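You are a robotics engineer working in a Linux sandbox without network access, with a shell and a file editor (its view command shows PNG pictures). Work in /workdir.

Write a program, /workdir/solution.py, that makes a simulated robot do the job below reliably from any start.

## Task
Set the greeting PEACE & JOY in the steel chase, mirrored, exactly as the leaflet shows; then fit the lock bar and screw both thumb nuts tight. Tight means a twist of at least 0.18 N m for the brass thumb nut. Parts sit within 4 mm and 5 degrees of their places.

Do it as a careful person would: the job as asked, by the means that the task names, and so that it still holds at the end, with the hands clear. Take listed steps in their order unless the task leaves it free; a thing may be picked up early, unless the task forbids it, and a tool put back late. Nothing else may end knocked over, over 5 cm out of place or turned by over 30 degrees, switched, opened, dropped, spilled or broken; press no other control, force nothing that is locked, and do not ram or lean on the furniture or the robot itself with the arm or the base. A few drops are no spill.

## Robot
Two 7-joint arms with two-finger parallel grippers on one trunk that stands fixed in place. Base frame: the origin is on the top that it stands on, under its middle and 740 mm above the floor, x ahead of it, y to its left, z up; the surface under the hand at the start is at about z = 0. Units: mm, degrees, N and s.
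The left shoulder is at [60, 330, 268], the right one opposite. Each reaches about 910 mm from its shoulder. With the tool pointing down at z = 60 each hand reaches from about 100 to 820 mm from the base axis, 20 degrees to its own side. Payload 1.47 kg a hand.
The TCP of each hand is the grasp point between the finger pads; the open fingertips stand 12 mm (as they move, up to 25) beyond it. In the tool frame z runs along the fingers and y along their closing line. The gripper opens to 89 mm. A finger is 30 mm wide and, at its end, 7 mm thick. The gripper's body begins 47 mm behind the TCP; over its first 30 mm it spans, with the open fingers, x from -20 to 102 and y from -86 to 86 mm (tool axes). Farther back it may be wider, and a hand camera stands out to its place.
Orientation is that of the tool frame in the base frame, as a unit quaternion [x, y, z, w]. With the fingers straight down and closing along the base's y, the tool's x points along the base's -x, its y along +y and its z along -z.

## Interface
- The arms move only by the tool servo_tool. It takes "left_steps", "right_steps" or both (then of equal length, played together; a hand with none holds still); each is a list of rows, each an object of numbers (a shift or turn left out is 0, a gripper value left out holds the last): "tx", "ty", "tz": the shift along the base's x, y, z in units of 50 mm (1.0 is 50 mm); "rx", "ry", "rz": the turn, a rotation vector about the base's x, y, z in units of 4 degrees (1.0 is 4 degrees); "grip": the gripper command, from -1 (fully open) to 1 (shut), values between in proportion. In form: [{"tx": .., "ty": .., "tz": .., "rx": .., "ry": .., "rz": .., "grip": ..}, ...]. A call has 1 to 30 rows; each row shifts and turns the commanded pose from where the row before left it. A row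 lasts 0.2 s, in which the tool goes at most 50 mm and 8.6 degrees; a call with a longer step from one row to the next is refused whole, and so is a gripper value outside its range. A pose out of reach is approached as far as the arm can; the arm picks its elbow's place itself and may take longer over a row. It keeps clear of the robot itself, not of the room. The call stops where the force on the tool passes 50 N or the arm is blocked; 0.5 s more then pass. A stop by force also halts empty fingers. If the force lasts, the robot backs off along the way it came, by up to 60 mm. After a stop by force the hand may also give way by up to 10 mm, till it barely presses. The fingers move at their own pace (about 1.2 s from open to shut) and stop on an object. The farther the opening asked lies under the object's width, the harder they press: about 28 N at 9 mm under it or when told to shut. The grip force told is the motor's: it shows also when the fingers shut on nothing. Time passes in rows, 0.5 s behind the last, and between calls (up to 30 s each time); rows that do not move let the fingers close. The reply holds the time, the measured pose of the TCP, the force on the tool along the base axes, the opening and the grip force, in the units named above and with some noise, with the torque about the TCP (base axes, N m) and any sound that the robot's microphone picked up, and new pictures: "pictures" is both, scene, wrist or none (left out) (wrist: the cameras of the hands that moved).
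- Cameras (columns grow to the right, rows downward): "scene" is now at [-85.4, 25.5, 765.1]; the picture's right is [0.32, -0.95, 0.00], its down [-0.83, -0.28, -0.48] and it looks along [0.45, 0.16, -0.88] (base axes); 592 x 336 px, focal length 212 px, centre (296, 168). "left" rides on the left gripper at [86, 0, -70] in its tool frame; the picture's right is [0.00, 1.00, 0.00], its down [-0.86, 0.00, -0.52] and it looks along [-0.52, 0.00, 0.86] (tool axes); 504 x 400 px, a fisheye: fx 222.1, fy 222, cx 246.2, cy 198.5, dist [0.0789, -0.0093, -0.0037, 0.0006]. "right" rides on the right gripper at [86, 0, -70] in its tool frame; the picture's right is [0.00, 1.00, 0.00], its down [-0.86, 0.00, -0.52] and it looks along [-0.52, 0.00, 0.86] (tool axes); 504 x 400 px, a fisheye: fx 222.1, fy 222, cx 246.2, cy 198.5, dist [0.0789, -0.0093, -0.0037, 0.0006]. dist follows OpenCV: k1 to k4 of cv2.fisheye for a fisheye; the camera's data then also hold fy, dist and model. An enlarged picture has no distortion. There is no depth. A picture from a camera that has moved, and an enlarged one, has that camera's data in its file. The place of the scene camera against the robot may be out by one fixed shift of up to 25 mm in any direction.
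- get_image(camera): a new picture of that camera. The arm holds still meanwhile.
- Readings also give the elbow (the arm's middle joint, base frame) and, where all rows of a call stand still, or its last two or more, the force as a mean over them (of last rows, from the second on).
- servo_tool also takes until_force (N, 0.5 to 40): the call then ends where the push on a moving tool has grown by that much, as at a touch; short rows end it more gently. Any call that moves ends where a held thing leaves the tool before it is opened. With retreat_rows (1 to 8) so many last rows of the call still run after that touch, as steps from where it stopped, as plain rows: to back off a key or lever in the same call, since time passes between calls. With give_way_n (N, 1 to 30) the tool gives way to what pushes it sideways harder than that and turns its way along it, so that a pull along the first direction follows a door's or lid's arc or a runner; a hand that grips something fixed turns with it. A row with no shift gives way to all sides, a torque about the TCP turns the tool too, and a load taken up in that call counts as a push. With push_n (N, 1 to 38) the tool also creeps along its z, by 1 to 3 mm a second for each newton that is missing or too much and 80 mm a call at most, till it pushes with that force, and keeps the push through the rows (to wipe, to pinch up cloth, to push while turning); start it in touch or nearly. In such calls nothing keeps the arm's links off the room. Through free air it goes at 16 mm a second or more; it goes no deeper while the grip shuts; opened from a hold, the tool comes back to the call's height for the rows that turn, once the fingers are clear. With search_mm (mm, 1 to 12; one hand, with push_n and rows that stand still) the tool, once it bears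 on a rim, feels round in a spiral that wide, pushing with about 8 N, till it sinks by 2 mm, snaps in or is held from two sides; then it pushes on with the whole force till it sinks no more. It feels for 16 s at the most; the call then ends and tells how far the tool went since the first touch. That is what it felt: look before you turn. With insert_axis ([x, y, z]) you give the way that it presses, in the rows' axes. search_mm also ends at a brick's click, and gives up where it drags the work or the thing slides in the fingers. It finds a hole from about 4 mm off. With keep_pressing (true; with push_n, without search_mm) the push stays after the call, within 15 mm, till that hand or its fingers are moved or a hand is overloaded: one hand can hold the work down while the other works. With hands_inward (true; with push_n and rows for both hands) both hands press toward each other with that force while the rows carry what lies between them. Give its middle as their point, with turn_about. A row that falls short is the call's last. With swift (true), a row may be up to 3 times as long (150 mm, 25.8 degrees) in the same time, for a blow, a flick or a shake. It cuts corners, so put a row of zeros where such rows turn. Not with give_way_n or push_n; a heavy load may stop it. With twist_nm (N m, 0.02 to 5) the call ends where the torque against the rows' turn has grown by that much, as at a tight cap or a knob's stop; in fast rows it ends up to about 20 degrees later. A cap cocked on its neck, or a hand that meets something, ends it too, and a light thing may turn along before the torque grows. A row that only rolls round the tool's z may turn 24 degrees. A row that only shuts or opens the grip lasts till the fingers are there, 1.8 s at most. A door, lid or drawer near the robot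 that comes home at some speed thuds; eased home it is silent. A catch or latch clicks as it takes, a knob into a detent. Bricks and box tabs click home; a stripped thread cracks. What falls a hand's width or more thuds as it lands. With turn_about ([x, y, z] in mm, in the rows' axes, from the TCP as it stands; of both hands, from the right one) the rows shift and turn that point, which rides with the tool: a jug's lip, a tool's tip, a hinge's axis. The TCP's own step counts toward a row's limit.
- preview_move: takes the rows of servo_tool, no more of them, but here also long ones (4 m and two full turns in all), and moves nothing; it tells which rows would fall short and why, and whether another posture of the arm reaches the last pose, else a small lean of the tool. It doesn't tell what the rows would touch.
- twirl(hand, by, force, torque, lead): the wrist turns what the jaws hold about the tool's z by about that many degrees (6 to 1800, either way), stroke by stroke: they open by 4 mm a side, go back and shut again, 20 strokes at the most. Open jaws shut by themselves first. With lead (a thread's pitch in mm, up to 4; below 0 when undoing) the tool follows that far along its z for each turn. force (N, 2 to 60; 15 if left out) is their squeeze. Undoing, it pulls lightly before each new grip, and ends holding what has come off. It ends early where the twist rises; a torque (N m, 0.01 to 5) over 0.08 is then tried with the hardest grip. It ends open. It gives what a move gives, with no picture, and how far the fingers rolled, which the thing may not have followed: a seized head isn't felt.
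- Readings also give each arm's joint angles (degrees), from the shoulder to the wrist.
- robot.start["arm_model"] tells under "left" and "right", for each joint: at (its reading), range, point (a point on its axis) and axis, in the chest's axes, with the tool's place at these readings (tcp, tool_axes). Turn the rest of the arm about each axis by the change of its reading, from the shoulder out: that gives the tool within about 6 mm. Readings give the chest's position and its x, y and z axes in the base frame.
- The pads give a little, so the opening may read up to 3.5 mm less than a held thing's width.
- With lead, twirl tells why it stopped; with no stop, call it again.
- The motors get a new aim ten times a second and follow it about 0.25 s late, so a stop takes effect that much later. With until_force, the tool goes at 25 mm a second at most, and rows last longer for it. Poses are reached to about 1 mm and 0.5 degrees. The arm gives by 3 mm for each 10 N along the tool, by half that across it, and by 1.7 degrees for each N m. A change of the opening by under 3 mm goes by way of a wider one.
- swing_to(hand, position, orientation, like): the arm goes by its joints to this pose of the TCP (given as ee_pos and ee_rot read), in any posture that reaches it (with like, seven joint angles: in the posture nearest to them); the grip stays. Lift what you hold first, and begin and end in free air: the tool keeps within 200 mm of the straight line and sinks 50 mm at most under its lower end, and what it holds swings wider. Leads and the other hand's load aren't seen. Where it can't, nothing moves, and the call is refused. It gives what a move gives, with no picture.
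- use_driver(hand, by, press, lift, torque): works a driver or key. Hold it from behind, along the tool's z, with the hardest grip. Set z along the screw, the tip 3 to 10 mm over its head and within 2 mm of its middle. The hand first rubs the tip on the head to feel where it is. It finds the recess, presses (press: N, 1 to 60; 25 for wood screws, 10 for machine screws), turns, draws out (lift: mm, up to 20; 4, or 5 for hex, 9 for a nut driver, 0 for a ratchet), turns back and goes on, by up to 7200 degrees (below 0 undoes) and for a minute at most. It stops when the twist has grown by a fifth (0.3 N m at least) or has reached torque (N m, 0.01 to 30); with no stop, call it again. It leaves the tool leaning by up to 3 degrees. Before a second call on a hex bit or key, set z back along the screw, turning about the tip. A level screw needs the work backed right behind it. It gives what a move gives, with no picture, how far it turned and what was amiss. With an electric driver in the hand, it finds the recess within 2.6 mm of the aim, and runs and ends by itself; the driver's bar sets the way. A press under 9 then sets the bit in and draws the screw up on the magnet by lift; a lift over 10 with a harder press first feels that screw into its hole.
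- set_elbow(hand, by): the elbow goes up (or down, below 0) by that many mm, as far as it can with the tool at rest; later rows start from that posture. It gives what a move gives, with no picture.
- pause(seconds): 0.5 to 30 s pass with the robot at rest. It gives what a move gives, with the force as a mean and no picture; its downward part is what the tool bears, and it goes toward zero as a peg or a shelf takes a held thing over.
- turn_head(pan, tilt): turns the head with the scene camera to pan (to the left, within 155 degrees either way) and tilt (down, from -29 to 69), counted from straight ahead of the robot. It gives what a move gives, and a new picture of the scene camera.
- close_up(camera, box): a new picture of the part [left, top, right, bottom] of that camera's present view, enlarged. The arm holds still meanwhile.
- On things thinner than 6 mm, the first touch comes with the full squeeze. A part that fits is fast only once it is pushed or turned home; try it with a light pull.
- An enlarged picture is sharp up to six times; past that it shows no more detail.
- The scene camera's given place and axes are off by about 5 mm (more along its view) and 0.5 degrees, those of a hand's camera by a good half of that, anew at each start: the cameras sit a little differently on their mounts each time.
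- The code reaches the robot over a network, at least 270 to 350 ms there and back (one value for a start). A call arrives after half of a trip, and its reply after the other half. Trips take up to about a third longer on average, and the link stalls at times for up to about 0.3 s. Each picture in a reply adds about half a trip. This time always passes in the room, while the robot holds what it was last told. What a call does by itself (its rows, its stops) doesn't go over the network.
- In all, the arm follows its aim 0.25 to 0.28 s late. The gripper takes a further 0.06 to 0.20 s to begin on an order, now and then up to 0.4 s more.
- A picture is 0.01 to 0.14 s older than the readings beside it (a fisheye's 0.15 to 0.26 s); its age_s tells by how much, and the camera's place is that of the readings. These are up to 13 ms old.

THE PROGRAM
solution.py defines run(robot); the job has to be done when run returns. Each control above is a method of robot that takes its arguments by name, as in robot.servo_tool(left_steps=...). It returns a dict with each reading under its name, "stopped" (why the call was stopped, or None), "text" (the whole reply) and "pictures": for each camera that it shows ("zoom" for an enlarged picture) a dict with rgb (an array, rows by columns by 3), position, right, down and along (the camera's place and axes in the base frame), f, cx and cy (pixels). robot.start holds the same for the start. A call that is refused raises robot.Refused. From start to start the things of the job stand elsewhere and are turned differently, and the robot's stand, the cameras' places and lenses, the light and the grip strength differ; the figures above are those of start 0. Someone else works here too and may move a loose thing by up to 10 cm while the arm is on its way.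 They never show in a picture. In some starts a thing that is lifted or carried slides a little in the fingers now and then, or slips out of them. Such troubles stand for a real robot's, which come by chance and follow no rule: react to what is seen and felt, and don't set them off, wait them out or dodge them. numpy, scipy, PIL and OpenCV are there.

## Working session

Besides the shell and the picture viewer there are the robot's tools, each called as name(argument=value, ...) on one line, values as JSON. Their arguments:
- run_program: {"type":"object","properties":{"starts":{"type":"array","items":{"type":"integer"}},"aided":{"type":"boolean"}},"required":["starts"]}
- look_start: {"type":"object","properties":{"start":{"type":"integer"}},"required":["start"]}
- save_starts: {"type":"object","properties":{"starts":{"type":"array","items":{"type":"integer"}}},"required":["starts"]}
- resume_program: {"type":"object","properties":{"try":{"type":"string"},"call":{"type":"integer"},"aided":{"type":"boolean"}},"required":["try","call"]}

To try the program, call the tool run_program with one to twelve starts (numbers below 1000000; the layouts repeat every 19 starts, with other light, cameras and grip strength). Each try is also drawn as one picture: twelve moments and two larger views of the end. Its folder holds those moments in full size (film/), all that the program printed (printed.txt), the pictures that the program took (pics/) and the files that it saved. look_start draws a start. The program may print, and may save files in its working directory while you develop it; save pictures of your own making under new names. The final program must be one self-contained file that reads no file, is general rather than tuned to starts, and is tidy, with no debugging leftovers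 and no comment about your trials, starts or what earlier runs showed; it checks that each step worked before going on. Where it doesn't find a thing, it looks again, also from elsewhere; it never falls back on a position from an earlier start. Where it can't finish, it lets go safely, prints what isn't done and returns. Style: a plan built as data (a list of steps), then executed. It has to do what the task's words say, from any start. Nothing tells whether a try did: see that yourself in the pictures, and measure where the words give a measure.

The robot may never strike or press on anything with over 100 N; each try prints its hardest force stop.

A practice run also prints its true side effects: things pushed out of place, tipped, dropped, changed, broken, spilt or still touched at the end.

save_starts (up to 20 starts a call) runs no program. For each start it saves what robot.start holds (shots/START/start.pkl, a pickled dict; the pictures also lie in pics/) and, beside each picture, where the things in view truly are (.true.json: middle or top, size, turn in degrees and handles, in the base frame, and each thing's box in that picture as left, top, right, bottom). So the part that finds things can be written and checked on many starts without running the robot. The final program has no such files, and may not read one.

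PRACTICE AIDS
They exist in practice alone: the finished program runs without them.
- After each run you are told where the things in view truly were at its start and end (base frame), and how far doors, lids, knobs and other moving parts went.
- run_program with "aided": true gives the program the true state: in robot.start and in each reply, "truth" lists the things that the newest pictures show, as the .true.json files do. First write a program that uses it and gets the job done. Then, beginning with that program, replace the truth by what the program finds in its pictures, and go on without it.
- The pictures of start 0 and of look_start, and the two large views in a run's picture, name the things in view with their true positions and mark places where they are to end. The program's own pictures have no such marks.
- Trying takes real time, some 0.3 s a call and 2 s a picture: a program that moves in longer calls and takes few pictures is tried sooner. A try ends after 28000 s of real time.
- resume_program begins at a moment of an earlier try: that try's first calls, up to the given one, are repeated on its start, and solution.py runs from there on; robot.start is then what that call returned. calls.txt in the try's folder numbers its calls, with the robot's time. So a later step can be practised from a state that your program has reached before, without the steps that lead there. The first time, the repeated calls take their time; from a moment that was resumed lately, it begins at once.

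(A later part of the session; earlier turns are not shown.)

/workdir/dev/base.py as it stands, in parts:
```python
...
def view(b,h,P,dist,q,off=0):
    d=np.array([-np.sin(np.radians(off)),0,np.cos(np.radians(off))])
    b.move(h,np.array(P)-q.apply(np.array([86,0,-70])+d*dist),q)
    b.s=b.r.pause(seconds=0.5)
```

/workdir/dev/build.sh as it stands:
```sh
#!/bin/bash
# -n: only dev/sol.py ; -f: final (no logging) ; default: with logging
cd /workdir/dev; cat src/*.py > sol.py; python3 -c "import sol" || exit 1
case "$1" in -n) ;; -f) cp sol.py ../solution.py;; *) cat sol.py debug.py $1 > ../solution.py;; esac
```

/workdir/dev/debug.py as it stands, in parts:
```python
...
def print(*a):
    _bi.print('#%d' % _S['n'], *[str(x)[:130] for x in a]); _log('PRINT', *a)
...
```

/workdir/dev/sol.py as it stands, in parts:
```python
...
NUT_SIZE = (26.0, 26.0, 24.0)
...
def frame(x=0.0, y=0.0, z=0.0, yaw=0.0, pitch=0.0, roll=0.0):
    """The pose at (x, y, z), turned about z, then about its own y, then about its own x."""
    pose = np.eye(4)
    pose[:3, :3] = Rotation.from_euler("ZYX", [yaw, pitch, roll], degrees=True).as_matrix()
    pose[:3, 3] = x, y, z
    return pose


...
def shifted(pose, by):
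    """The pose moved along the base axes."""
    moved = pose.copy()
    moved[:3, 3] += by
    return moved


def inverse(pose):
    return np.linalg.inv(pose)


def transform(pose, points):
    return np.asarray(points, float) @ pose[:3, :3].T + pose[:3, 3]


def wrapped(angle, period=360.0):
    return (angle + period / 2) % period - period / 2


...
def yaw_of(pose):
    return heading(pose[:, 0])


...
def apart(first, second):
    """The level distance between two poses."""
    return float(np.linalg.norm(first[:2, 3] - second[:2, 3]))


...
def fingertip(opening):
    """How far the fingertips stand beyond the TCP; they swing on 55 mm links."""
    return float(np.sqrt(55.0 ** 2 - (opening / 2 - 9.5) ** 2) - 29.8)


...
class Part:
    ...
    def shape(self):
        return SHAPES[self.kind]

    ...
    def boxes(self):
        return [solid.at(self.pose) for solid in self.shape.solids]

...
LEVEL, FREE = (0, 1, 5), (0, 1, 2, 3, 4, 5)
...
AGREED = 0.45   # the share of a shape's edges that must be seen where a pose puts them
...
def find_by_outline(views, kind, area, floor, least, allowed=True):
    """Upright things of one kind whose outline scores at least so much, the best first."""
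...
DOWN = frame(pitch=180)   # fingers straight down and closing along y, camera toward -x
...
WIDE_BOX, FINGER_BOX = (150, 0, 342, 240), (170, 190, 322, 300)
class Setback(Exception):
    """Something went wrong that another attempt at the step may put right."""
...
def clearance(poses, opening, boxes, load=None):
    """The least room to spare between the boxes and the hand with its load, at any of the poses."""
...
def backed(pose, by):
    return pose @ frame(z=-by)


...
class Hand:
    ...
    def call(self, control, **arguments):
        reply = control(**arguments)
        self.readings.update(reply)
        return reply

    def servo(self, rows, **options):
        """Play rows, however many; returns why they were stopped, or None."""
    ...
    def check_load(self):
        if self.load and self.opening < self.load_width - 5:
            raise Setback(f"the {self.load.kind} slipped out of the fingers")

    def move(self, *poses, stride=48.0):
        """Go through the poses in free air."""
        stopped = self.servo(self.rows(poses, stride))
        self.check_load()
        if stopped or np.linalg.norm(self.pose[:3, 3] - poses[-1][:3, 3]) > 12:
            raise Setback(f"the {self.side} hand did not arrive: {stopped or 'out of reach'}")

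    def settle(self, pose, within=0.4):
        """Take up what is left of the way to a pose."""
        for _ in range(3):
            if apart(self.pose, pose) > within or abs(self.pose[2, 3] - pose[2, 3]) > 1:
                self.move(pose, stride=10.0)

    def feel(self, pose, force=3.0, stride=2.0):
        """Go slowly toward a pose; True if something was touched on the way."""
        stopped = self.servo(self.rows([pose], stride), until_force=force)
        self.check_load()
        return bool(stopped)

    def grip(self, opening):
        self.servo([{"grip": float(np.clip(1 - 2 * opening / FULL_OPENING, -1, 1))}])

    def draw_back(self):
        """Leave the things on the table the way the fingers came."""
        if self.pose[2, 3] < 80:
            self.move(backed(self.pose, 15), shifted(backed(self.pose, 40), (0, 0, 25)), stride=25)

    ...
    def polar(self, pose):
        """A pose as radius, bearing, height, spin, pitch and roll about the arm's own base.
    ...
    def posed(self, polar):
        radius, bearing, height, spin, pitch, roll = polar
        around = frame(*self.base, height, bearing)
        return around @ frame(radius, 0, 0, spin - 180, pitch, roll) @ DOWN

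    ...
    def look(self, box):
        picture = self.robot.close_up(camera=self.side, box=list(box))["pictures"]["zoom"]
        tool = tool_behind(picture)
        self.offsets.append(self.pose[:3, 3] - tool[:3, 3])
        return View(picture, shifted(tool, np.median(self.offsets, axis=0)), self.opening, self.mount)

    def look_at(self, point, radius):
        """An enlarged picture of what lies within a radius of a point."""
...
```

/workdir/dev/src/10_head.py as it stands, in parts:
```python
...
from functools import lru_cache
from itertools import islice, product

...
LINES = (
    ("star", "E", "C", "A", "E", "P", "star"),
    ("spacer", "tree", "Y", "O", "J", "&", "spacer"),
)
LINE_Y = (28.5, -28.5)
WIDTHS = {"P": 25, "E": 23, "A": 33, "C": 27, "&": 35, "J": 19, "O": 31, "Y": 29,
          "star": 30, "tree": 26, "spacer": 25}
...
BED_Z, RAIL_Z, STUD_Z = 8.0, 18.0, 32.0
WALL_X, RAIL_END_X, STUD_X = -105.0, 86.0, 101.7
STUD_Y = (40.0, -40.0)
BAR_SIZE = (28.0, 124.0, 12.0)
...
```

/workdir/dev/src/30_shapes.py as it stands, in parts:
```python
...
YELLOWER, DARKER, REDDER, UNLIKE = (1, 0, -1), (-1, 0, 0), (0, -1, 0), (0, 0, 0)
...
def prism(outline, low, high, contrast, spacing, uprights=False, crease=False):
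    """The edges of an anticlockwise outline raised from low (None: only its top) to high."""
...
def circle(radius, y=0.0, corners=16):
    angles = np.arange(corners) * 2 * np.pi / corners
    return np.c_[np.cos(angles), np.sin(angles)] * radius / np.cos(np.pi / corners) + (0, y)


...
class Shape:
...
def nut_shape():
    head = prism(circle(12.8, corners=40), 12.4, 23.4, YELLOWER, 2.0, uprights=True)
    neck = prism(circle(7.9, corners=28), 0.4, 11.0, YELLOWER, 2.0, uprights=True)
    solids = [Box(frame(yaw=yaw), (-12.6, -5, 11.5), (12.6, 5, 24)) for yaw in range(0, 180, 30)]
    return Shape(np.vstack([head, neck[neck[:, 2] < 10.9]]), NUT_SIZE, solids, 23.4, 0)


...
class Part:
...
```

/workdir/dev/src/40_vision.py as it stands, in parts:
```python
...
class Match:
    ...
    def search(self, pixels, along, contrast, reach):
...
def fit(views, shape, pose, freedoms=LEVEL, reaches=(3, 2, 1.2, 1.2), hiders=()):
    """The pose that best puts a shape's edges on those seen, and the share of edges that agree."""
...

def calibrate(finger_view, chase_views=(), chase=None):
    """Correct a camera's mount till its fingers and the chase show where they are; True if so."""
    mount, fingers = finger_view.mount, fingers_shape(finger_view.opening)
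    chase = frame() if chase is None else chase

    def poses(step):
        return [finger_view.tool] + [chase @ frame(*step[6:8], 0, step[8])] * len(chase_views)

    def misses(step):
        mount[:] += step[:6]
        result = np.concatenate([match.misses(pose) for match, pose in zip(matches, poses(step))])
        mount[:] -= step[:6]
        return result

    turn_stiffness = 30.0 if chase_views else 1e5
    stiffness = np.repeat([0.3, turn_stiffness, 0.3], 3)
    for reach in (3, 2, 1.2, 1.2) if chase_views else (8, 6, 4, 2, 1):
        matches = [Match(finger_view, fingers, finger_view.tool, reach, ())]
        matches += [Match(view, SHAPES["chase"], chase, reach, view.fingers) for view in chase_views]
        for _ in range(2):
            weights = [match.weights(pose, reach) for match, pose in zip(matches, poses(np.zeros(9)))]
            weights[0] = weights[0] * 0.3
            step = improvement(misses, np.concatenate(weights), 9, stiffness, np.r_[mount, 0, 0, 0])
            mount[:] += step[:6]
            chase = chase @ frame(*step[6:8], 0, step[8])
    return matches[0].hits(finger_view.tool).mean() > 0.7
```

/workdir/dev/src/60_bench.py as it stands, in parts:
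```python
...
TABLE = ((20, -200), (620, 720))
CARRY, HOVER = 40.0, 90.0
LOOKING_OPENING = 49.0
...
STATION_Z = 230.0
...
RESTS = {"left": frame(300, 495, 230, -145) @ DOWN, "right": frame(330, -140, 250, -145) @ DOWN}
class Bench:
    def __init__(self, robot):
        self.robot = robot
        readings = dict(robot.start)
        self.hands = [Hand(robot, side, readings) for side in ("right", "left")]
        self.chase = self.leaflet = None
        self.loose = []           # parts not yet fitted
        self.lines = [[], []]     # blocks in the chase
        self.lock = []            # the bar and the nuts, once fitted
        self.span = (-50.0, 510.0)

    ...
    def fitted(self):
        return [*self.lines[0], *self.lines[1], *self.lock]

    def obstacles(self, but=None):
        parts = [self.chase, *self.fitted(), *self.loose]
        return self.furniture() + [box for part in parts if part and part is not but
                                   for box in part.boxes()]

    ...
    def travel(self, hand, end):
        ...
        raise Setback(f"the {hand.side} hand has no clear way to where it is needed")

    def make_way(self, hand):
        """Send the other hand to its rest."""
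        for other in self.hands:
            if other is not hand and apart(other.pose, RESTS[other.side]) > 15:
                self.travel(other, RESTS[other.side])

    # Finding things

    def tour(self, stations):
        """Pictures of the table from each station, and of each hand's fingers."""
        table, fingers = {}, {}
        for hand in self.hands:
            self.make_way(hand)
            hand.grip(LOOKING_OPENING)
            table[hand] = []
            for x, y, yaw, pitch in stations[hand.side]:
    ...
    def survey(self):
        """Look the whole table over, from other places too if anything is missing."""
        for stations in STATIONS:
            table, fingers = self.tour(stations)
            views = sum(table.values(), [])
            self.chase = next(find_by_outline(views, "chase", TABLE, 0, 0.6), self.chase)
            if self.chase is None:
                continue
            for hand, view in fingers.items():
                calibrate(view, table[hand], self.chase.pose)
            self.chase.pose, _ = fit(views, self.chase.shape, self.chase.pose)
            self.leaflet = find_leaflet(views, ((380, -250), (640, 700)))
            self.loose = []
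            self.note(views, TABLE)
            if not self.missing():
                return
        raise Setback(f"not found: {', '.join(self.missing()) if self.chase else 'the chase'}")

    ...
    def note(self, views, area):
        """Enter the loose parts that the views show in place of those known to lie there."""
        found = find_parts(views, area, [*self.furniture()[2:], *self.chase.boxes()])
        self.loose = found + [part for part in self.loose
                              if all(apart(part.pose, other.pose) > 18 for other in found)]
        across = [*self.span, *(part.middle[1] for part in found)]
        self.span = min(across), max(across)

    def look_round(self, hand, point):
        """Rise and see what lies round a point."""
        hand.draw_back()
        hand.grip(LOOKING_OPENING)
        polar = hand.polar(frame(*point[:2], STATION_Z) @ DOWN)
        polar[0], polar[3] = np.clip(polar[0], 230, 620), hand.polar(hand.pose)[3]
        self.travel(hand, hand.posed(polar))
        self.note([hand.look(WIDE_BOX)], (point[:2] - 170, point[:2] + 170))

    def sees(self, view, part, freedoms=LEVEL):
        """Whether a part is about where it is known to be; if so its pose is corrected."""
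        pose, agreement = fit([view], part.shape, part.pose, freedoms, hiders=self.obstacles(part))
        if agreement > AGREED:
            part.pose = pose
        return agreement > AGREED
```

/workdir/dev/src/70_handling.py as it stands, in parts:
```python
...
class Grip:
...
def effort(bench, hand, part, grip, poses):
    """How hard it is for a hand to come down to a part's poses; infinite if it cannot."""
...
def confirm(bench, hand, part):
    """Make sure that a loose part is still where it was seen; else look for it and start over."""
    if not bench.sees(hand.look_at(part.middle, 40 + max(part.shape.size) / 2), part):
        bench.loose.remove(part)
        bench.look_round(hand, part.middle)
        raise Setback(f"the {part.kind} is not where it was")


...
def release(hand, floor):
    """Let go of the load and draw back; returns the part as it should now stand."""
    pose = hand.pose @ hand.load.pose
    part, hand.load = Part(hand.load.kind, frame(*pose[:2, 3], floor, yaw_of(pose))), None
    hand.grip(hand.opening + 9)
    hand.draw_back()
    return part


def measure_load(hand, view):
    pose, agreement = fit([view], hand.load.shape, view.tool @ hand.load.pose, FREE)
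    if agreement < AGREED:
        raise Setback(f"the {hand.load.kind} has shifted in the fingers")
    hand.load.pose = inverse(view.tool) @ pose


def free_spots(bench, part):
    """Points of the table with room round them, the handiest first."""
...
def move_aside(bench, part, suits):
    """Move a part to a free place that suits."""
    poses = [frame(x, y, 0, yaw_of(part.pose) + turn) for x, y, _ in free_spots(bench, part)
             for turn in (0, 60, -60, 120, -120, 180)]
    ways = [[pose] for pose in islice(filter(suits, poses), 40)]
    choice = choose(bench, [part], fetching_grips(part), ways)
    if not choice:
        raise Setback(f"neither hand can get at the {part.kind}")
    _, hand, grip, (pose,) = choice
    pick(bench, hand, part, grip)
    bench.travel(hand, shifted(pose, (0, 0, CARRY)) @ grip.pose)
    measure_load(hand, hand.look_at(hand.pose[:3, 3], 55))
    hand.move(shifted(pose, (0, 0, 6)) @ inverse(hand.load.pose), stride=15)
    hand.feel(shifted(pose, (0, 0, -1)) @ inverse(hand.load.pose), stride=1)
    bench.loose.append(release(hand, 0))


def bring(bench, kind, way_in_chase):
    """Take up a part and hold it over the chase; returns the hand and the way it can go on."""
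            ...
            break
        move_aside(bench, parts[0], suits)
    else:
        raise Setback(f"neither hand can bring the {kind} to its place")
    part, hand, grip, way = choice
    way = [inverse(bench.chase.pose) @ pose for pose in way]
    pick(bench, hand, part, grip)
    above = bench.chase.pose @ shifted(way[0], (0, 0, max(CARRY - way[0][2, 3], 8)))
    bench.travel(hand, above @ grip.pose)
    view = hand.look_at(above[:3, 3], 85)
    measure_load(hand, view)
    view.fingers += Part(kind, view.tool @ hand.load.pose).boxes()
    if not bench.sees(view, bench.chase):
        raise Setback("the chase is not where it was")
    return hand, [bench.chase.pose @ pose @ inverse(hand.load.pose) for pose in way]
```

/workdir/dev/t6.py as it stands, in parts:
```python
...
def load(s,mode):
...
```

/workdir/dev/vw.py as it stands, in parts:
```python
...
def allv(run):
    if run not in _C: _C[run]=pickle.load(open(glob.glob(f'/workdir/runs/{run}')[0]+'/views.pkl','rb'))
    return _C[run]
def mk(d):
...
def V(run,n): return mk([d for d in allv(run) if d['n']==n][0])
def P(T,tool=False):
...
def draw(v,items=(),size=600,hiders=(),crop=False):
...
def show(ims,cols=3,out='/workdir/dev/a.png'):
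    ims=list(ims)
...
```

View /workdir/dev/a.png

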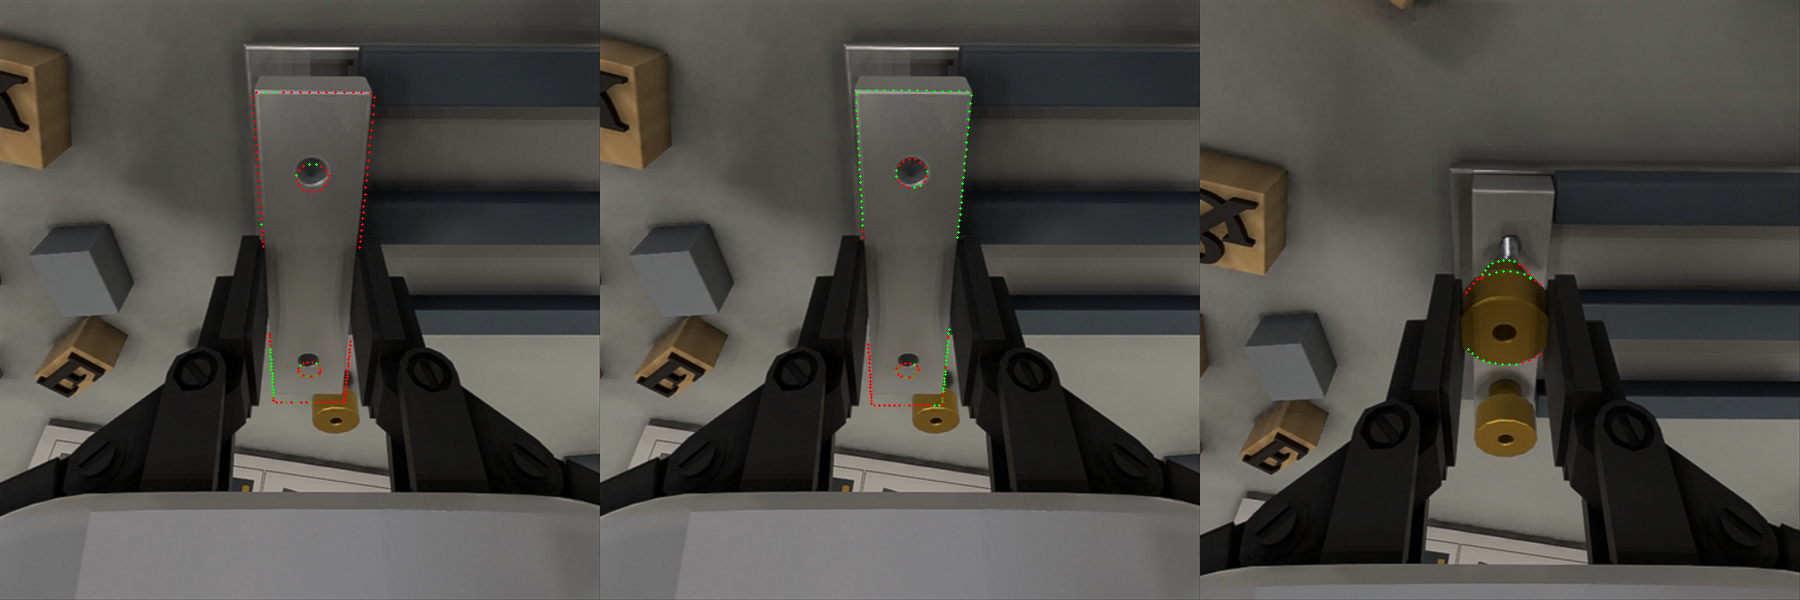

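```bash
cd /workdir/dev && python3 - <<'EOF'
p='src/40_vision.py'; s=open(p).read()
s=s.replace('''def calibrate(''','''def best_fit(views, shape, guesses, freedoms, hiders=()):
    """The best of the fits from several first guesses; a convincing one ends the search."""
    best = None, -1.0
    for guess in guesses:
        best = max(best, fit(views, shape, guess, freedoms, hiders=hiders), key=lambda found: found[1])
        if best[1] > 0.85:
            break
    return best


def fit_held(view, load):
    """The pose in the tool frame of a part that may have slid or swung between the pads."""
    swing = 3 + int(abs(load.pose[1, :3]).argmax())
    pinch = frame(z=fingertip(view.opening) - 5)
    guesses = (view.tool @ pinch @ frame(x, 0, z, pitch=pitch) @ inverse(pinch) @ load.pose
               for z, x, pitch in product((0, 4), (0, 4, -4, 8, -8), (0, 4, -4, 9, -9, 15, -15)))
    pose, agreement = best_fit([view], load.shape, guesses, sorted({0, 1, 2, swing, 5}))
    return inverse(view.tool) @ pose, agreement


def calibrate(''')
open(p,'w').write(s)
p='src/30_shapes.py'; s=open(p).read()
s=s.replace('''    return Shape(np.vstack([head, neck[neck[:, 2] < 10.9]]), NUT_SIZE''','''    bore = prism(circle(3.4), None, 23.6, DARKER, 1.3)
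    return Shape(np.vstack([head, bore, neck[neck[:, 2] < 10.9]]), NUT_SIZE''')
open(p,'w').write(s)
EOF
./build.sh -n; python3 - <<'EOF'
from vw import *
import time
for run in('009*','007*'):
  for d in allv(run):
    if d['load']:
        v=mk(d); k,g=d['load']; t=time.time(); p,a=fit_held(v,Part(k,g)); print(d['n'],k,P(inverse(g)@p),round(a,2),round(time.time()-t,2))
v=V('009*',86);w=V('009*',141)
show([draw(x,[(x.d['load'][0],x.tool@fit_held(x,Part(*x.d['load']))[0])],crop=True) for x in(v,w)])
EOF
```

```text
86 bar (0.3 0.9 -4.2|-0.3 0.0 0.3) 0.89 0.08
113 nut (-1.1 0.3 -0.6|-0.0 0.4 -0.0) 0.92 0.01
141 nut (0.7 0.5 -0.6|0.0 0.0 0.4) 0.93 0.01
77 star (-0.0 -0.2 0.2|0.3 -0.3 -0.0) 0.9 0.01
101 E (0.2 -0.6 1.1|0.7 -0.0 0.2) 0.89 0.01
119 E (0.5 -0.0 0.2|0.6 0.6 0.0) 0.88 0.01
142 C (-0.4 0.2 0.5|-0.0 -0.5 0.0) 0.88 0.01
163 A (-0.5 1.1 0.5|-0.0 -0.7 -0.0) 0.88 0.01
186 E (-0.3 -0.8 1.0|0.1 -1.3 -0.0) 0.86 0.01
210 P (-0.3 -0.6 0.6|-0.3 -1.6 0.0) 0.89 0.01
233 star (-0.0 -0.3 0.1|-0.5 -0.3 0.0) 0.91 0.01
258 spacer (-0.5 0.1 -0.0|-0.5 -0.0 0.0) 1.0 0.01
278 spacer (-0.7 -0.3 -0.3|-0.3 0.6 -0.0) 1.0 0.01
301 tree (-0.3 0.9 0.5|-0.2 -0.3 0.0) 0.93 0.01
326 Y (-0.9 -1.1 -1.8|-0.0 -0.5 -0.0) 0.84 0.63
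346 Y (-0.0 0.3 -0.6|-0.2 -0.8 0.0) 0.96 0.01
```

View /workdir/dev/a.png

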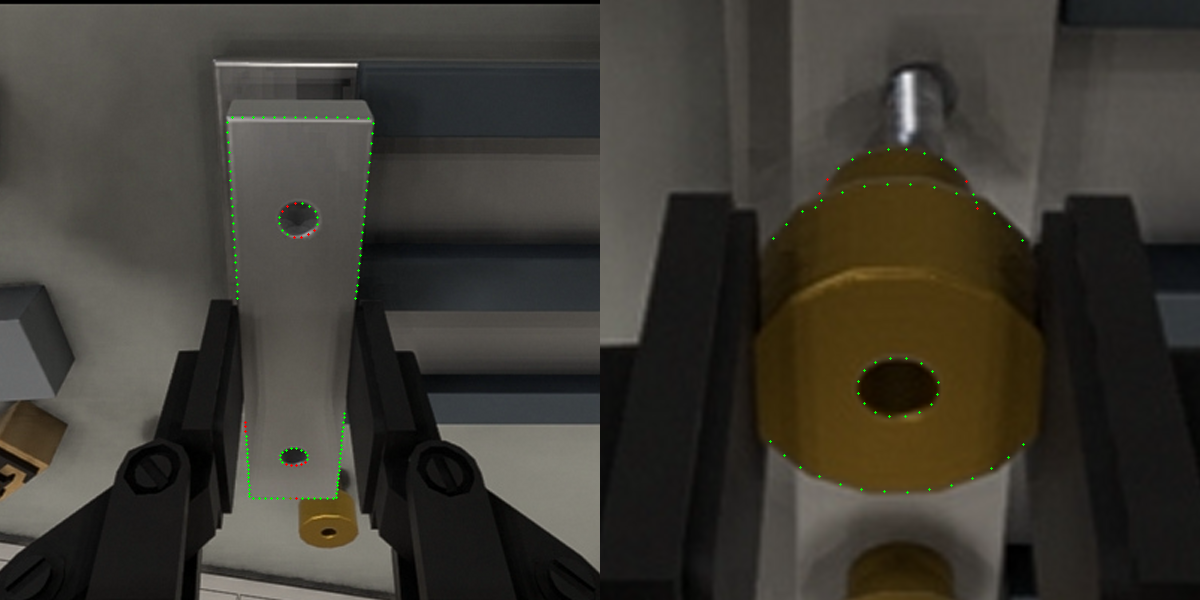

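```bash
cd /workdir/dev && python3 - <<'EOF'
p='src/60_bench.py'; s=open(p).read()
s=s.replace("CARRY, HOVER = 40.0, 90.0","CARRY, HOVER = 43.0, 90.0")
s=s.replace('''        self.lock = []            # the bar and the nuts, once fitted
''','''        self.bar = None           # once on the studs
        self.nuts = {}            # by the y of their studs
        self.checked = set()      # what has been found in order
''')
s=s.replace('''        return [*self.lines[0], *self.lines[1], *self.lock]
''','''        return [part for part in (*self.lines[0], *self.lines[1], self.bar, *self.nuts.values()) if part]

    def in_chase(self, part):
        return inverse(self.chase.pose) @ part.pose

    def put_chase(self, pose):
        """Enter a new pose of the chase, and with it of all that is fitted in it."""
        for part in self.fitted():
            part.pose = pose @ self.in_chase(part)
        self.chase = Part("chase", pose)
''')
s=s.replace('''            self.chase = next(find_by_outline(views, "chase", TABLE, 0, 0.6), self.chase)
            if self.chase is None:
                continue
            for hand, view in fingers.items():
                calibrate(view, table[hand], self.chase.pose)
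            self.chase.pose, _ = fit(views, self.chase.shape, self.chase.pose)
''','''            chase = next(find_by_outline(views, "chase", TABLE, 0, 0.5), None)
            if chase is None:
                continue
            for hand, view in fingers.items():
                calibrate(view, table[hand], chase.pose)
            self.put_chase(fit(views, chase.shape, chase.pose)[0])
''')
a=s.index('    def look_round'); b=s.index('    def sees')
s=s[:a]+'''    def look_round(self, hand, point):
        """Rise and see what lies round a point."""
        self.overlook(hand, point)
        self.note([hand.look(WIDE_BOX)], (point[:2] - 170, point[:2] + 170))

    def track_chase(self, view, hiders=()):
        """Correct the chase's pose; False if it is not where it was."""
        hiders = [*hiders, *self.obstacles(self.chase)]
        pose, agreement = fit([view], self.chase.shape, self.chase.pose, hiders=hiders)
        if agreement > AGREED:
            self.put_chase(pose)
        return agreement > AGREED

'''+s[b:]
s=s.replace('''    # Finding things
''','''    def overlook(self, hand, point, height=STATION_Z):
        """Bring a hand to where its camera looks down on a point."""
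        hand.draw_back()
        hand.grip(LOOKING_OPENING)
        self.make_way(hand)
        radius, bearing = hand.polar(frame(*point))[:2]
        spins = sorted(range(-150, 151, 30), key=lambda spin: abs(spin - hand.polar(hand.pose)[3]))
        for nearer, spin in product((0, 60, 120), spins):
            pose = hand.posed([np.clip(radius - nearer, 230, 640), bearing, height, spin, 0, 0])
            in_view = transform(inverse(pose), point)[0] > -20
            if in_view and clearance([pose], hand.opening, self.obstacles()) > 0:
                return self.travel(hand, pose)
        raise Setback(f"the {hand.side} hand has no room to look")

    def working_hand(self):
        return max(self.hands, key=lambda hand: apart(hand.pose, RESTS[hand.side]))

    # Finding things
''')
open(p,'w').write(s)

p='src/70_handling.py'; s=open(p).read()
s=s.replace('''    pose, agreement = fit([view], hand.load.shape, view.tool @ hand.load.pose, FREE)
    if agreement < AGREED:
        raise Setback(f"the {hand.load.kind} has shifted in the fingers")
    hand.load.pose = inverse(view.tool) @ pose
''','''    pose, agreement = fit_held(view, hand.load)
    if agreement < AGREED:
        raise Setback(f"the {hand.load.kind} has shifted in the fingers")
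    hand.load.pose = pose


def put_down(bench, hand, pose):
    """Stand the load on the table."""
    bench.travel(hand, shifted(pose, (0, 0, CARRY)) @ inverse(hand.load.pose))
    held, agreement = fit_held(hand.look_at(hand.pose[:3, 3], 75), hand.load)
    if agreement > AGREED:
        hand.load.pose = held
    hand.feel(shifted(pose, (0, 0, 5)) @ inverse(hand.load.pose), stride=5)
    hand.feel(shifted(pose, (0, 0, -1)) @ inverse(hand.load.pose), stride=1)
    bench.loose.append(release(hand, 0))
    hand.draw_back()
''')
s=s.replace('''    bench.travel(hand, shifted(pose, (0, 0, CARRY)) @ grip.pose)
    measure_load(hand, hand.look_at(hand.pose[:3, 3], 55))
    hand.move(shifted(pose, (0, 0, 6)) @ inverse(hand.load.pose), stride=15)
    hand.feel(shifted(pose, (0, 0, -1)) @ inverse(hand.load.pose), stride=1)
    bench.loose.append(release(hand, 0))
''','''    put_down(bench, hand, pose)
''')
s=s.replace('''    """Let go of the load and draw back; returns the part as it should now stand."""''','''    """Let go of the load; returns the part as it should now stand."""''')
s=s.replace('''    hand.grip(hand.opening + 9)
    hand.draw_back()
''','''    hand.grip(hand.opening + 9)
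''')
s=s.replace('''    view.fingers += Part(kind, view.tool @ hand.load.pose).boxes()
    if not bench.sees(view, bench.chase):
''','''    if not bench.track_chase(view, Part(kind, view.tool @ hand.load.pose).boxes()):
        bench.checked.discard("table")
''')
s=s.replace('''    bench.loose.remove(part)
    hand.load, hand''','''    bench.loose.remove(part)
    if part.kind == "nut":
        part.pose = part.pose @ frame(yaw=yaw_of(grip.pose))
    hand.load, hand''')
s=s.replace('''    bench.travel(hand, above @ grip.pose)
''','''    bench.travel(hand, above @ grip.pose)
    if kind == "nut":
        way = [pose @ frame(yaw=yaw_of(grip.pose)) for pose in way]
''')
s+='''

def free_hand(bench, hand):
    """After a setback: put down what a hand still holds, or look for what it has lost."""
    if hand.load and hand.opening < hand.load_width - 5:
        hand.load = None
        bench.look_round(hand, hand.pose[:3, 3])
    elif hand.load:
        part = Part(hand.load.kind, hand.pose @ hand.load.pose)
        hand.move(shifted(hand.pose, (0, 0, max(CARRY - part.pose[2, 3], 0))), stride=10)
        for (x, y, _), turn in product(free_spots(bench, part), (0, 60, -60)):
            pose = frame(x, y, 0, yaw_of(part.pose) + turn)
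            if effort(bench, hand, part, Grip(inverse(hand.load.pose), hand.opening), [pose]) < 0.95:
                return put_down(bench, hand, pose)
        raise Setback(f"there is no room to put the {part.kind} down")
    elif hand.pose[2, 3] < 80:
        hand.grip(max(hand.opening + 6, 30))
        hand.draw_back()
'''
open(p,'w').write(s)
EOF
cat > src/80_job.py <<'EOF'


# ---------------------------------------------------------------------------------------------
# The job
# ---------------------------------------------------------------------------------------------

BAR_TOP = BED_Z + BAR_SIZE[2]
NUT_TORQUE, THREAD_PITCH = 0.3, 1.0
ATTEMPTS = 6


def home_x(line, index):
    """Where the middle of a block belongs along the chase."""
    widths = [WIDTHS[kind] for kind in LINES[line]]
    return WALL_X + sum(widths[:index]) + widths[index] / 2


def sits(bench, part, place):
    """Whether a part is well within the tolerance of a place in the chase."""
    error = inverse(place) @ bench.in_chase(part)
    turn = wrapped(yaw_of(error), part.shape.period) if part.shape.period else 0
    return np.linalg.norm(error[:3, 3]) < 2.8 and abs(turn) < 3.5


def insert(hand, seat, rim):
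    """Lower the load to a seat that lies rim below a narrow mouth, feeling for the mouth if need be."""
    above = shifted(seat, (0, 0, rim + 3))
    hand.move(above, stride=10)
    hand.settle(above, within=0.35)
    hand.feel(seat, stride=1.2)
    for width in (3, 5):
        if hand.pose[2, 3] > seat[2, 3] + 2.5:
            hand.servo([{}] * 3, push_n=6, search_mm=width)
            hand.check_load()
            hand.move(shifted(hand.pose, (0, 0, 2)), stride=2)
            hand.feel(shifted(hand.pose, (0, 0, seat[2, 3] - hand.pose[2, 3])), stride=1.2)
    if hand.pose[2, 3] > seat[2, 3] + 2.5:
        raise Setback(f"the {hand.load.kind} does not go in")


def find_everything(bench):
    bench.survey()
    bench.checked.add("table")


def set_block(bench, line, index):
    """Lower a block into its channel behind the others and slide them all toward the wall.

    Where the hand cannot reach that far it only makes room for the next block, which pushes on.
    """
    kinds, blocks = LINES[line], bench.lines[line]
    half, home = WIDTHS[kinds[index]] / 2, home_x(line, index)
    end = bench.in_chase(blocks[-1])[0, 3] + WIDTHS[blocks[-1].kind] / 2 if blocks else WALL_X
    spare = RAIL_END_X + 4 - WIDTHS[kinds[index + 1]] - half - home if kinds[index + 1:] else 0
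    ways = [[frame(x, LINE_Y[line], BED_Z + 0.5) for x in (max(stop, end + half) + 3.5, stop)]
            for stop in home + np.linspace(0, spare, int(np.ceil(spare / 15)) + 1)]
    hand, (entry, stop) = bring(bench, kinds[index], ways)
    insert(hand, entry, RAIL_Z - BED_Z - 0.5)
    along = bench.chase.pose[:3, 0]
    slide = (stop[:3, 3] - hand.pose[:3, 3]) @ along - 0.7
    hand.feel(shifted(hand.pose, slide * along), force=5, stride=2)
    block = release(hand, BED_Z)
    hand.draw_back()
    seen = bench.sees(hand.look_at(block.middle, 70), block)
    x = bench.in_chase(block)[0, 3]
    for earlier, other in enumerate(blocks):
        other.pose = bench.chase.pose @ frame(x - home + home_x(line, earlier), LINE_Y[line], BED_Z)
    if not (seen and sits(bench, block, frame(x, LINE_Y[line], BED_Z))):
        bench.look_round(hand, block.middle)
        raise Setback("the block does not sit in its channel")
    blocks.append(block)


def proof_lines(bench):
    """Check every block against the leaflet; from the first that is amiss a line is set anew."""
    hand, middle = bench.working_hand(), bench.chase.middle
    bench.overlook(hand, middle, 190)
    view = hand.look_at(middle, 140)
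    if not bench.track_chase(view):
        bench.checked.discard("table")
        raise Setback("the chase is not where it was")
    for line, blocks in enumerate(bench.lines):
        for index, block in enumerate(blocks):
            place = frame(home_x(line, index), LINE_Y[line], BED_Z)
            if not (bench.sees(view, block) and sits(bench, block, place)):
                raise Setback(f"block {index + 1} of line {line + 1} is out of place")
    bench.checked.add("lines")


def fit_bar(bench):
    """Thread the bar on the studs as far as the fingers can follow it, then press it home."""
    hand, (seat,) = bring(bench, "bar", [[frame(STUD_X, 0, STUD_Z - 5)]])
    insert(hand, seat, 5)
    bar = release(hand, BED_Z)
    hand.draw_back()
    seen = bench.sees(hand.look_at(bar.middle, 85), bar)
    hand.grip(4)
    press = frame(*transform(bench.chase.pose, (STUD_X + 5, 0, BAR_TOP + fingertip(4))),
                  yaw_of(hand.pose @ DOWN)) @ DOWN
    hand.move(backed(press, 28), stride=20)
    hand.feel(backed(press, -1.5), force=6, stride=2)
    down = hand.pose[2, 3] < press[2, 3] + 2
    hand.draw_back()
    if not (seen and down and sits(bench, bar, frame(STUD_X, 0, BED_Z))):
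        raise Setback("the bar does not lie on the bed")
    bench.bar = bar


def start_nut(bench, stud_y):
    ways = [[frame(STUD_X, stud_y, STUD_Z - 6, yaw)] for yaw in range(0, 360, 90)]
    hand, (seat,) = bring(bench, "nut", ways)
    insert(hand, seat, 6)
    hand.servo([{}] * 3, push_n=5)
    bench.nuts[stud_y] = release(hand, STUD_Z - 6)


def tighten_nut(bench, stud_y):
    """Turn a nut down onto the bar till it takes the torque, centring on it anew for each bout."""
    hand, nut = bench.working_hand(), bench.nuts[stud_y]
    for _ in range(8):
        if not bench.sees(hand.look_at(nut.middle, 45), nut, (0, 1, 2)):
            raise Setback("the nut is not on its stud")
        height = max(nut.pose[2, 3], BAR_TOP + 2) + 14.5 + fingertip(NUT_SIZE[0])
        hand.settle(frame(*nut.pose[:2, 3], height, yaw_of(hand.pose @ DOWN)) @ DOWN, within=0.6)
        reply = hand.call(bench.robot.twirl, hand=hand.side, by=1800, torque=NUT_TORQUE, lead=THREAD_PITCH)
        nut.pose[2, 3] = max(nut.pose[2, 3] - 2.5, BAR_TOP)
        if "torque asked for" in (reply["stopped"] or ""):
            break
    else:
        raise Setback("the nut does not get tight")
    hand.draw_back()
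    seen = bench.sees(hand.look_at(nut.middle, 45), nut, (0, 1, 2))
    if not (seen and sits(bench, nut, frame(STUD_X, stud_y, BAR_TOP))):
        raise Setback("the nut is not down on the bar")
    bench.checked.add(stud_y)


def rest_hands(bench):
    hand = bench.working_hand()
    bench.make_way(hand)
    hand.draw_back()
    bench.travel(hand, RESTS[hand.side])
    bench.checked.add("hands")


@dataclass(frozen=True)
class Step:
    title: str
    action: Callable     # does the step, or raises Setback
    is_done: Callable


def build_plan():
    def checked(what):
        return lambda bench: what in bench.checked

    def block_step(line, index):
        return Step(f"set {LINES[line][index]} as block {index + 1} of line {line + 1}",
                    lambda bench: set_block(bench, line, index),
                    lambda bench: len(bench.lines[line]) > index)

    def nut_steps(name, y):
        return [Step(f"put the {name} thumb nut on its stud", lambda bench: start_nut(bench, y),
                     lambda bench: y in bench.nuts),
                Step(f"screw the {name} thumb nut tight", lambda bench: tighten_nut(bench, y), checked(y))]

    return [
        Step("find the chase and the parts", find_everything, checked("table")),
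        *(block_step(line, index) for line, kinds in enumerate(LINES) for index in range(len(kinds))),
        Step("check both lines", proof_lines, checked("lines")),
        Step("fit the lock bar", fit_bar, lambda bench: bench.bar is not None),
        *nut_steps("upper", STUD_Y[0]),
        *nut_steps("lower", STUD_Y[1]),
        Step("take the hands clear", rest_hands, checked("hands")),
    ]


def carry_out(bench, step):
    try:
        step.action(bench)
    except (Setback, bench.robot.Refused) as setback:
        print(f"{step.title}: {setback}")
        for hand in bench.hands:
            free_hand(bench, hand)


def run(robot):
    bench, plan, attempts = Bench(robot), build_plan(), Counter()
    while left := [step for step in plan if not step.is_done(bench)]:
        attempts[left[0]] += 1
        if attempts[left[0]] > ATTEMPTS:
            print("Not done:", "; ".join(step.title for step in left))
            return
        carry_out(bench, left[0])
    print("Done: the greeting is set and locked.")
EOF
sed -i 's/^from itertools import islice, product/from itertools import islice, product\nfrom typing import Callable/' src/10_head.py; ./build.sh
```

```text
(no output)
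```

run_program(starts=[0,1,4,5], aided=true)

```text
start 0: the program ran to its end; ended at 1148 s after 840 calls; force stops 0; side effects: none; picture: runs/010_start0/film.png
truly, at the start (base frame, mm): steel type chase middle [274.0, 219.0, 16.0], turned -103.0 degrees; red star type middle [145.0, -51.0, 12.0], turned -89.0 degrees; letter e type middle [201.0, 441.0, 12.0], turned -65.0 degrees; letter c type middle [443.0, 72.0, 12.0], turned -87.0 degrees; letter a type middle [345.0, 487.0, 12.0], turned -87.0 degrees; letter e type middle [266.0, -80.0, 12.0], turned -91.0 degrees; letter p type middle [279.0, 410.0, 12.0], turned -136.0 degrees; red star type middle [539.0, 364.0, 12.0], turned -92.0 degrees; grey spacer middle [364.0, 398.0, 10.0], turned -91.0 degrees; green tree type middle [358.0, -60.0, 12.0], turned -52.0 degrees; letter y type middle [145.0, 384.0, 12.0], turned -84.0 degrees; letter o type middle [172.0, 24.0, 12.0], turned -65.0 degrees; letter j type middle [267.0, 462.0, 12.0], turned -82.0 degrees; ampersand type middle [282.0, 40.0, 12.0], turned -96.0 degrees; grey spacer middle [339.0, 19.0, 10.0], turned -76.0 degrees; alloy lock bar middle [423.0, 318.0, 6.0], turned 7.0 degrees
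truly, at the end (base frame, mm): steel type chase middle [273.0, 219.0, 16.0], turned -102.0 degrees; red star type middle [286.0, 145.0, 20.0], turned -102.0 degrees; letter e type middle [296.0, 195.0, 20.0], turned -102.0 degrees; letter c type middle [309.0, 251.0, 20.0], turned -102.0 degrees; letter a type middle [303.0, 222.0, 20.0], turned -102.0 degrees; letter e type middle [314.0, 276.0, 20.0], turned -102.0 degrees; letter p type middle [291.0, 172.0, 20.0], turned -102.0 degrees; red star type middle [320.0, 301.0, 20.0], turned -102.0 degrees; grey spacer middle [229.0, 154.0, 18.0], turned -102.0 degrees; green tree type middle [259.0, 291.0, 20.0], turned -102.0 degrees; letter y type middle [253.0, 264.0, 20.0], turned -102.0 degrees; letter o type middle [247.0, 235.0, 20.0], turned -102.0 degrees; letter j type middle [241.0, 211.0, 20.0], turned -102.0 degrees; ampersand type middle [236.0, 184.0, 20.0], turned -102.0 degrees; grey spacer middle [265.0, 316.0, 18.0], turned -102.0 degrees; alloy lock bar middle [232.0, 11.0, 6.0], turned 77.0 degrees
#510 fit the lock bar: the bar is not where it was
#528 fit the lock bar: the chase is not where it was
#609 fit the lock bar: the chase is not where it was
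#681 fit the lock bar: the bar slipped out of the fingers
#702 fit the lock bar: the chase is not where it was
#779 fit the lock bar: the chase is not where it was
#840 Not done: fit the lock bar; put the upper thumb nut on its stud; screw the upper thumb nut tight; put the lower thumb nut on its stud; screw

start 1: the program ran to its end; ended at 1226 s after 897 calls; force stops 0; side effects: none; picture: runs/010_start1/film.png
truly, at the start (base frame, mm): steel type chase middle [242.0, 274.0, 16.0], turned -69.0 degrees; red star type middle [202.0, 12.0, 12.0], turned -109.0 degrees; letter e type middle [159.0, 448.0, 12.0], turned -87.0 degrees; letter c type middle [442.0, 43.0, 12.0], turned -75.0 degrees; letter a type middle [343.0, 559.0, 12.0], turned -107.0 degrees; letter e type middle [404.0, 104.0, 12.0], turned -117.0 degrees; letter p type middle [290.0, 452.0, 12.0], turned -75.0 degrees; red star type middle [359.0, 452.0, 12.0], turned -93.0 degrees; grey spacer middle [423.0, 451.0, 10.0], turned -61.0 degrees; green tree type middle [362.0, 45.0, 12.0], turned -82.0 degrees; letter y type middle [266.0, 561.0, 12.0], turned -86.0 degrees; letter o type middle [162.0, 99.0, 12.0], turned -103.0 degrees; letter j type middle [174.0, 514.0, 12.0], turned -80.0 degrees; ampersand type middle [274.0, 66.0, 12.0], turned -84.0 degrees; grey spacer middle [343.0, 100.0, 10.0], turned -64.0 degrees; alloy lock bar middle [390.0, 344.0, 6.0], turned 11.0 degrees
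truly, at the end (base frame, mm): steel type chase middle [242.0, 274.0, 16.0], turned -69.0 degrees; red star type middle [236.0, 369.0, 20.0], turned -69.0 degrees; letter e type middle [276.0, 267.0, 20.0], turned -69.0 degrees; letter c type middle [255.0, 321.0, 20.0], turned -69.0 degrees; letter a type middle [265.0, 293.0, 20.0], turned -69.0 degrees; letter e type middle [246.0, 344.0, 20.0], turned -69.0 degrees; letter p type middle [284.0, 245.0, 20.0], turned -69.0 degrees; red star type middle [294.0, 219.0, 20.0], turned -69.0 degrees; grey spacer middle [242.0, 197.0, 18.0], turned -69.0 degrees; green tree type middle [192.0, 326.0, 20.0], turned -69.0 degrees; letter y type middle [201.0, 301.0, 20.0], turned -69.0 degrees; letter o type middle [213.0, 273.0, 20.0], turned -69.0 degrees; letter j type middle [222.0, 250.0, 20.0], turned -69.0 degrees; ampersand type middle [231.0, 225.0, 20.0], turned -69.0 degrees; grey spacer middle [182.0, 350.0, 18.0], turned -69.0 degrees; alloy lock bar middle [304.0, 70.0, 6.0], turned -69.0 degrees
#460 check both lines: block 1 of line 2 is out of place
#464 check both lines: block 1 of line 2 is out of place
#484 fit the lock bar: the chase is not where it was
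#565 fit the lock bar: the chase is not where it was
#644 fit the lock bar: the chase is not where it was
#723 fit the lock bar: the chase is not where it was
#808 fit the lock bar: the chase is not where it was
#889 fit the lock bar: the chase is not where it was
#897 Not done: find the chase and the parts; fit the lock bar; put the upper thumb nut on its stud; screw the upper thumb nut tight; put the lowe

start 4: the program crashed; ended at 924 s after 650 calls; force stops 0; side effects: type bar is still touched; picture: runs/010_start4/film.png
truly, at the start (base frame, mm): steel type chase middle [252.0, 167.0, 16.0], turned -84.0 degrees; red star type middle [183.0, -87.0, 12.0], turned -84.0 degrees; letter e type middle [76.0, 219.0, 12.0], turned -112.0 degrees; letter c type middle [426.0, 17.0, 12.0], turned -97.0 degrees; letter a type middle [354.0, 401.0, 12.0], turned -90.0 degrees; letter e type middle [241.0, -82.0, 12.0], turned -89.0 degrees; letter p type middle [284.0, 341.0, 12.0], turned -101.0 degrees; red star type middle [425.0, 404.0, 12.0], turned -59.0 degrees; grey spacer middle [359.0, 334.0, 10.0], turned -84.0 degrees; green tree type middle [360.0, -78.0, 12.0], turned -61.0 degrees; letter y type middle [177.0, 393.0, 12.0], turned -84.0 degrees; letter o type middle [82.0, 88.0, 12.0], turned -73.0 degrees; letter j type middle [272.0, 455.0, 12.0], turned -51.0 degrees; ampersand type middle [283.0, -21.0, 12.0], turned -65.0 degrees; grey spacer middle [364.0, -3.0, 10.0], turned -110.0 degrees; alloy lock bar middle [422.0, 284.0, 6.0], turned 2.0 degrees
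truly, at the end (base frame, mm): steel type chase middle [252.0, 167.0, 16.0], turned -84.0 degrees; red star type middle [288.0, 100.0, 20.0], turned -84.0 degrees; letter e type middle [282.0, 151.0, 20.0], turned -84.0 degrees; letter c type middle [275.0, 209.0, 20.0], turned -84.0 degrees; letter a type middle [279.0, 179.0, 20.0], turned -84.0 degrees; letter e type middle [273.0, 233.0, 20.0], turned -84.0 degrees; letter p type middle [284.0, 128.0, 20.0], turned -84.0 degrees; red star type middle [270.0, 259.0, 20.0], turned -84.0 degrees; grey spacer middle [231.0, 92.0, 18.0], turned -84.0 degrees; green tree type middle [216.0, 230.0, 20.0], turned -84.0 degrees; letter y type middle [219.0, 203.0, 20.0], turned -84.0 degrees; letter o type middle [223.0, 174.0, 20.0], turned -84.0 degrees; letter j type middle [225.0, 149.0, 20.0], turned -84.0 degrees; ampersand type middle [228.0, 122.0, 20.0], turned -84.0 degrees; grey spacer middle [214.0, 256.0, 18.0], turned -84.0 degrees; alloy lock bar middle [262.0, 67.0, 49.0], turned -84.0 degrees
#71 set star as block 1 of line 1: the star is not where it was
#526 set spacer as block 7 of line 2: the spacer slipped out of the fingers
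#639 fit the lock bar: the chase is not where it was
Traceback (most recent call last):
  File "solution.py", line 1536, in carry_out
    step.action(bench)
    ~~~~~~~~~~~^^^^^^^
  File "solution.py", line 1448, in fit_bar
    hand, (seat,) = bring(bench, "bar", [[frame(STUD_X, 0, STUD_Z - 5)]])
                    ~~~~~^^^^^^^^^^^^^^^^^^^^^^^^^^^^^^^^^^^^^^^^^^^^^^^^
  File "solution.py", line 1337, in bring
    raise Setback("the chase is not where it was")
<run_path>.Setback: the chase is not where it was

During handling of the above exception, another exception occurred:

Traceback (most recent call last):
  File "solution.py", line 1612, in run
    try: _run(_Rob(robot))
         ~~~~^^^^^^^^^^^^^
  File "solution.py", line 1550, in run
    carry_out(bench, left[0])
    ~~~~~~~~~^^^^^^^^^^^^^^^^
  File "solution.py", line 1608, in carry_out
    return _carry_out(bench, step)
  File "solution.py", line 1540, in carry_out
    free_hand(bench, hand)
    ~~~~~~~~~^^^^^^^^^^^^^
  File "solution.py", line 1352, in free_hand
    return put_down(bench, hand, pose)
  File "solution.py", line 1265, in put_down
    bench.travel(hand, shifted(pose, (0, 0, CARRY)) @ inverse(hand.load.pose))
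    ~~~~~~~~~~~~^^^^^^^^^^^^^^^^^^^^^^^^^^^^^^^^^^^^^^^^^^^^^^^^^^^^^^^^^^^^^^
  File "solution.py", line 1042, in travel
    raise Setback(f"the {hand.side} hand has no clear way to where it is needed")
<run_path>.Setback: the left hand has no clear way to where it is needed

start 5: the program ran to its end; ended at 1321 s after 938 calls; force stops 0; side effects: none; picture: runs/010_start5/film.png
truly, at the start (base frame, mm): steel type chase middle [304.0, 307.0, 16.0], turned -85.0 degrees; red star type middle [195.0, 67.0, 12.0], turned -135.0 degrees; letter e type middle [162.0, 376.0, 12.0], turned -118.0 degrees; letter c type middle [407.0, 117.0, 12.0], turned -96.0 degrees; letter a type middle [347.0, 547.0, 12.0], turned -79.0 degrees; letter e type middle [262.0, 22.0, 12.0], turned -66.0 degrees; letter p type middle [278.0, 499.0, 12.0], turned -115.0 degrees; red star type middle [310.0, 646.0, 12.0], turned -69.0 degrees; grey spacer middle [343.0, 482.0, 10.0], turned -104.0 degrees; green tree type middle [385.0, 62.0, 12.0], turned -68.0 degrees; letter y type middle [104.0, 454.0, 12.0], turned -121.0 degrees; letter o type middle [82.0, 197.0, 12.0], turned -102.0 degrees; letter j type middle [268.0, 583.0, 12.0], turned -62.0 degrees; ampersand type middle [284.0, 127.0, 12.0], turned -83.0 degrees; grey spacer middle [351.0, 119.0, 10.0], turned -78.0 degrees; alloy lock bar middle [416.0, 448.0, 6.0], turned -7.0 degrees
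truly, at the end (base frame, mm): steel type chase middle [304.0, 307.0, 16.0], turned -85.0 degrees; red star type middle [338.0, 240.0, 20.0], turned -85.0 degrees; letter e type middle [334.0, 291.0, 20.0], turned -85.0 degrees; letter c type middle [329.0, 348.0, 20.0], turned -85.0 degrees; letter a type middle [331.0, 318.0, 20.0], turned -85.0 degrees; letter e type middle [326.0, 373.0, 20.0], turned -85.0 degrees; letter p type middle [336.0, 267.0, 20.0], turned -85.0 degrees; red star type middle [323.0, 399.0, 20.0], turned -85.0 degrees; grey spacer middle [282.0, 232.0, 18.0], turned -85.0 degrees; green tree type middle [270.0, 371.0, 20.0], turned -85.0 degrees; letter y type middle [271.0, 343.0, 20.0], turned -85.0 degrees; letter o type middle [275.0, 314.0, 20.0], turned -85.0 degrees; letter j type middle [276.0, 289.0, 20.0], turned -85.0 degrees; ampersand type middle [279.0, 262.0, 20.0], turned -85.0 degrees; grey spacer middle [267.0, 396.0, 18.0], turned -85.0 degrees; alloy lock bar middle [365.0, 98.0, 6.0], turned 95.0 degrees
#541 fit the lock bar: the chase is not where it was
#620 fit the lock bar: the chase is not where it was
#700 fit the lock bar: the chase is not where it was
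#776 fit the lock bar: the chase is not where it was
#853 fit the lock bar: the chase is not where it was
#930 fit the lock bar: the chase is not where it was
#938 Not done: find the chase and the parts; fit the lock bar; put the upper thumb nut on its stud; screw the upper thumb nut tight; put the lowe
```

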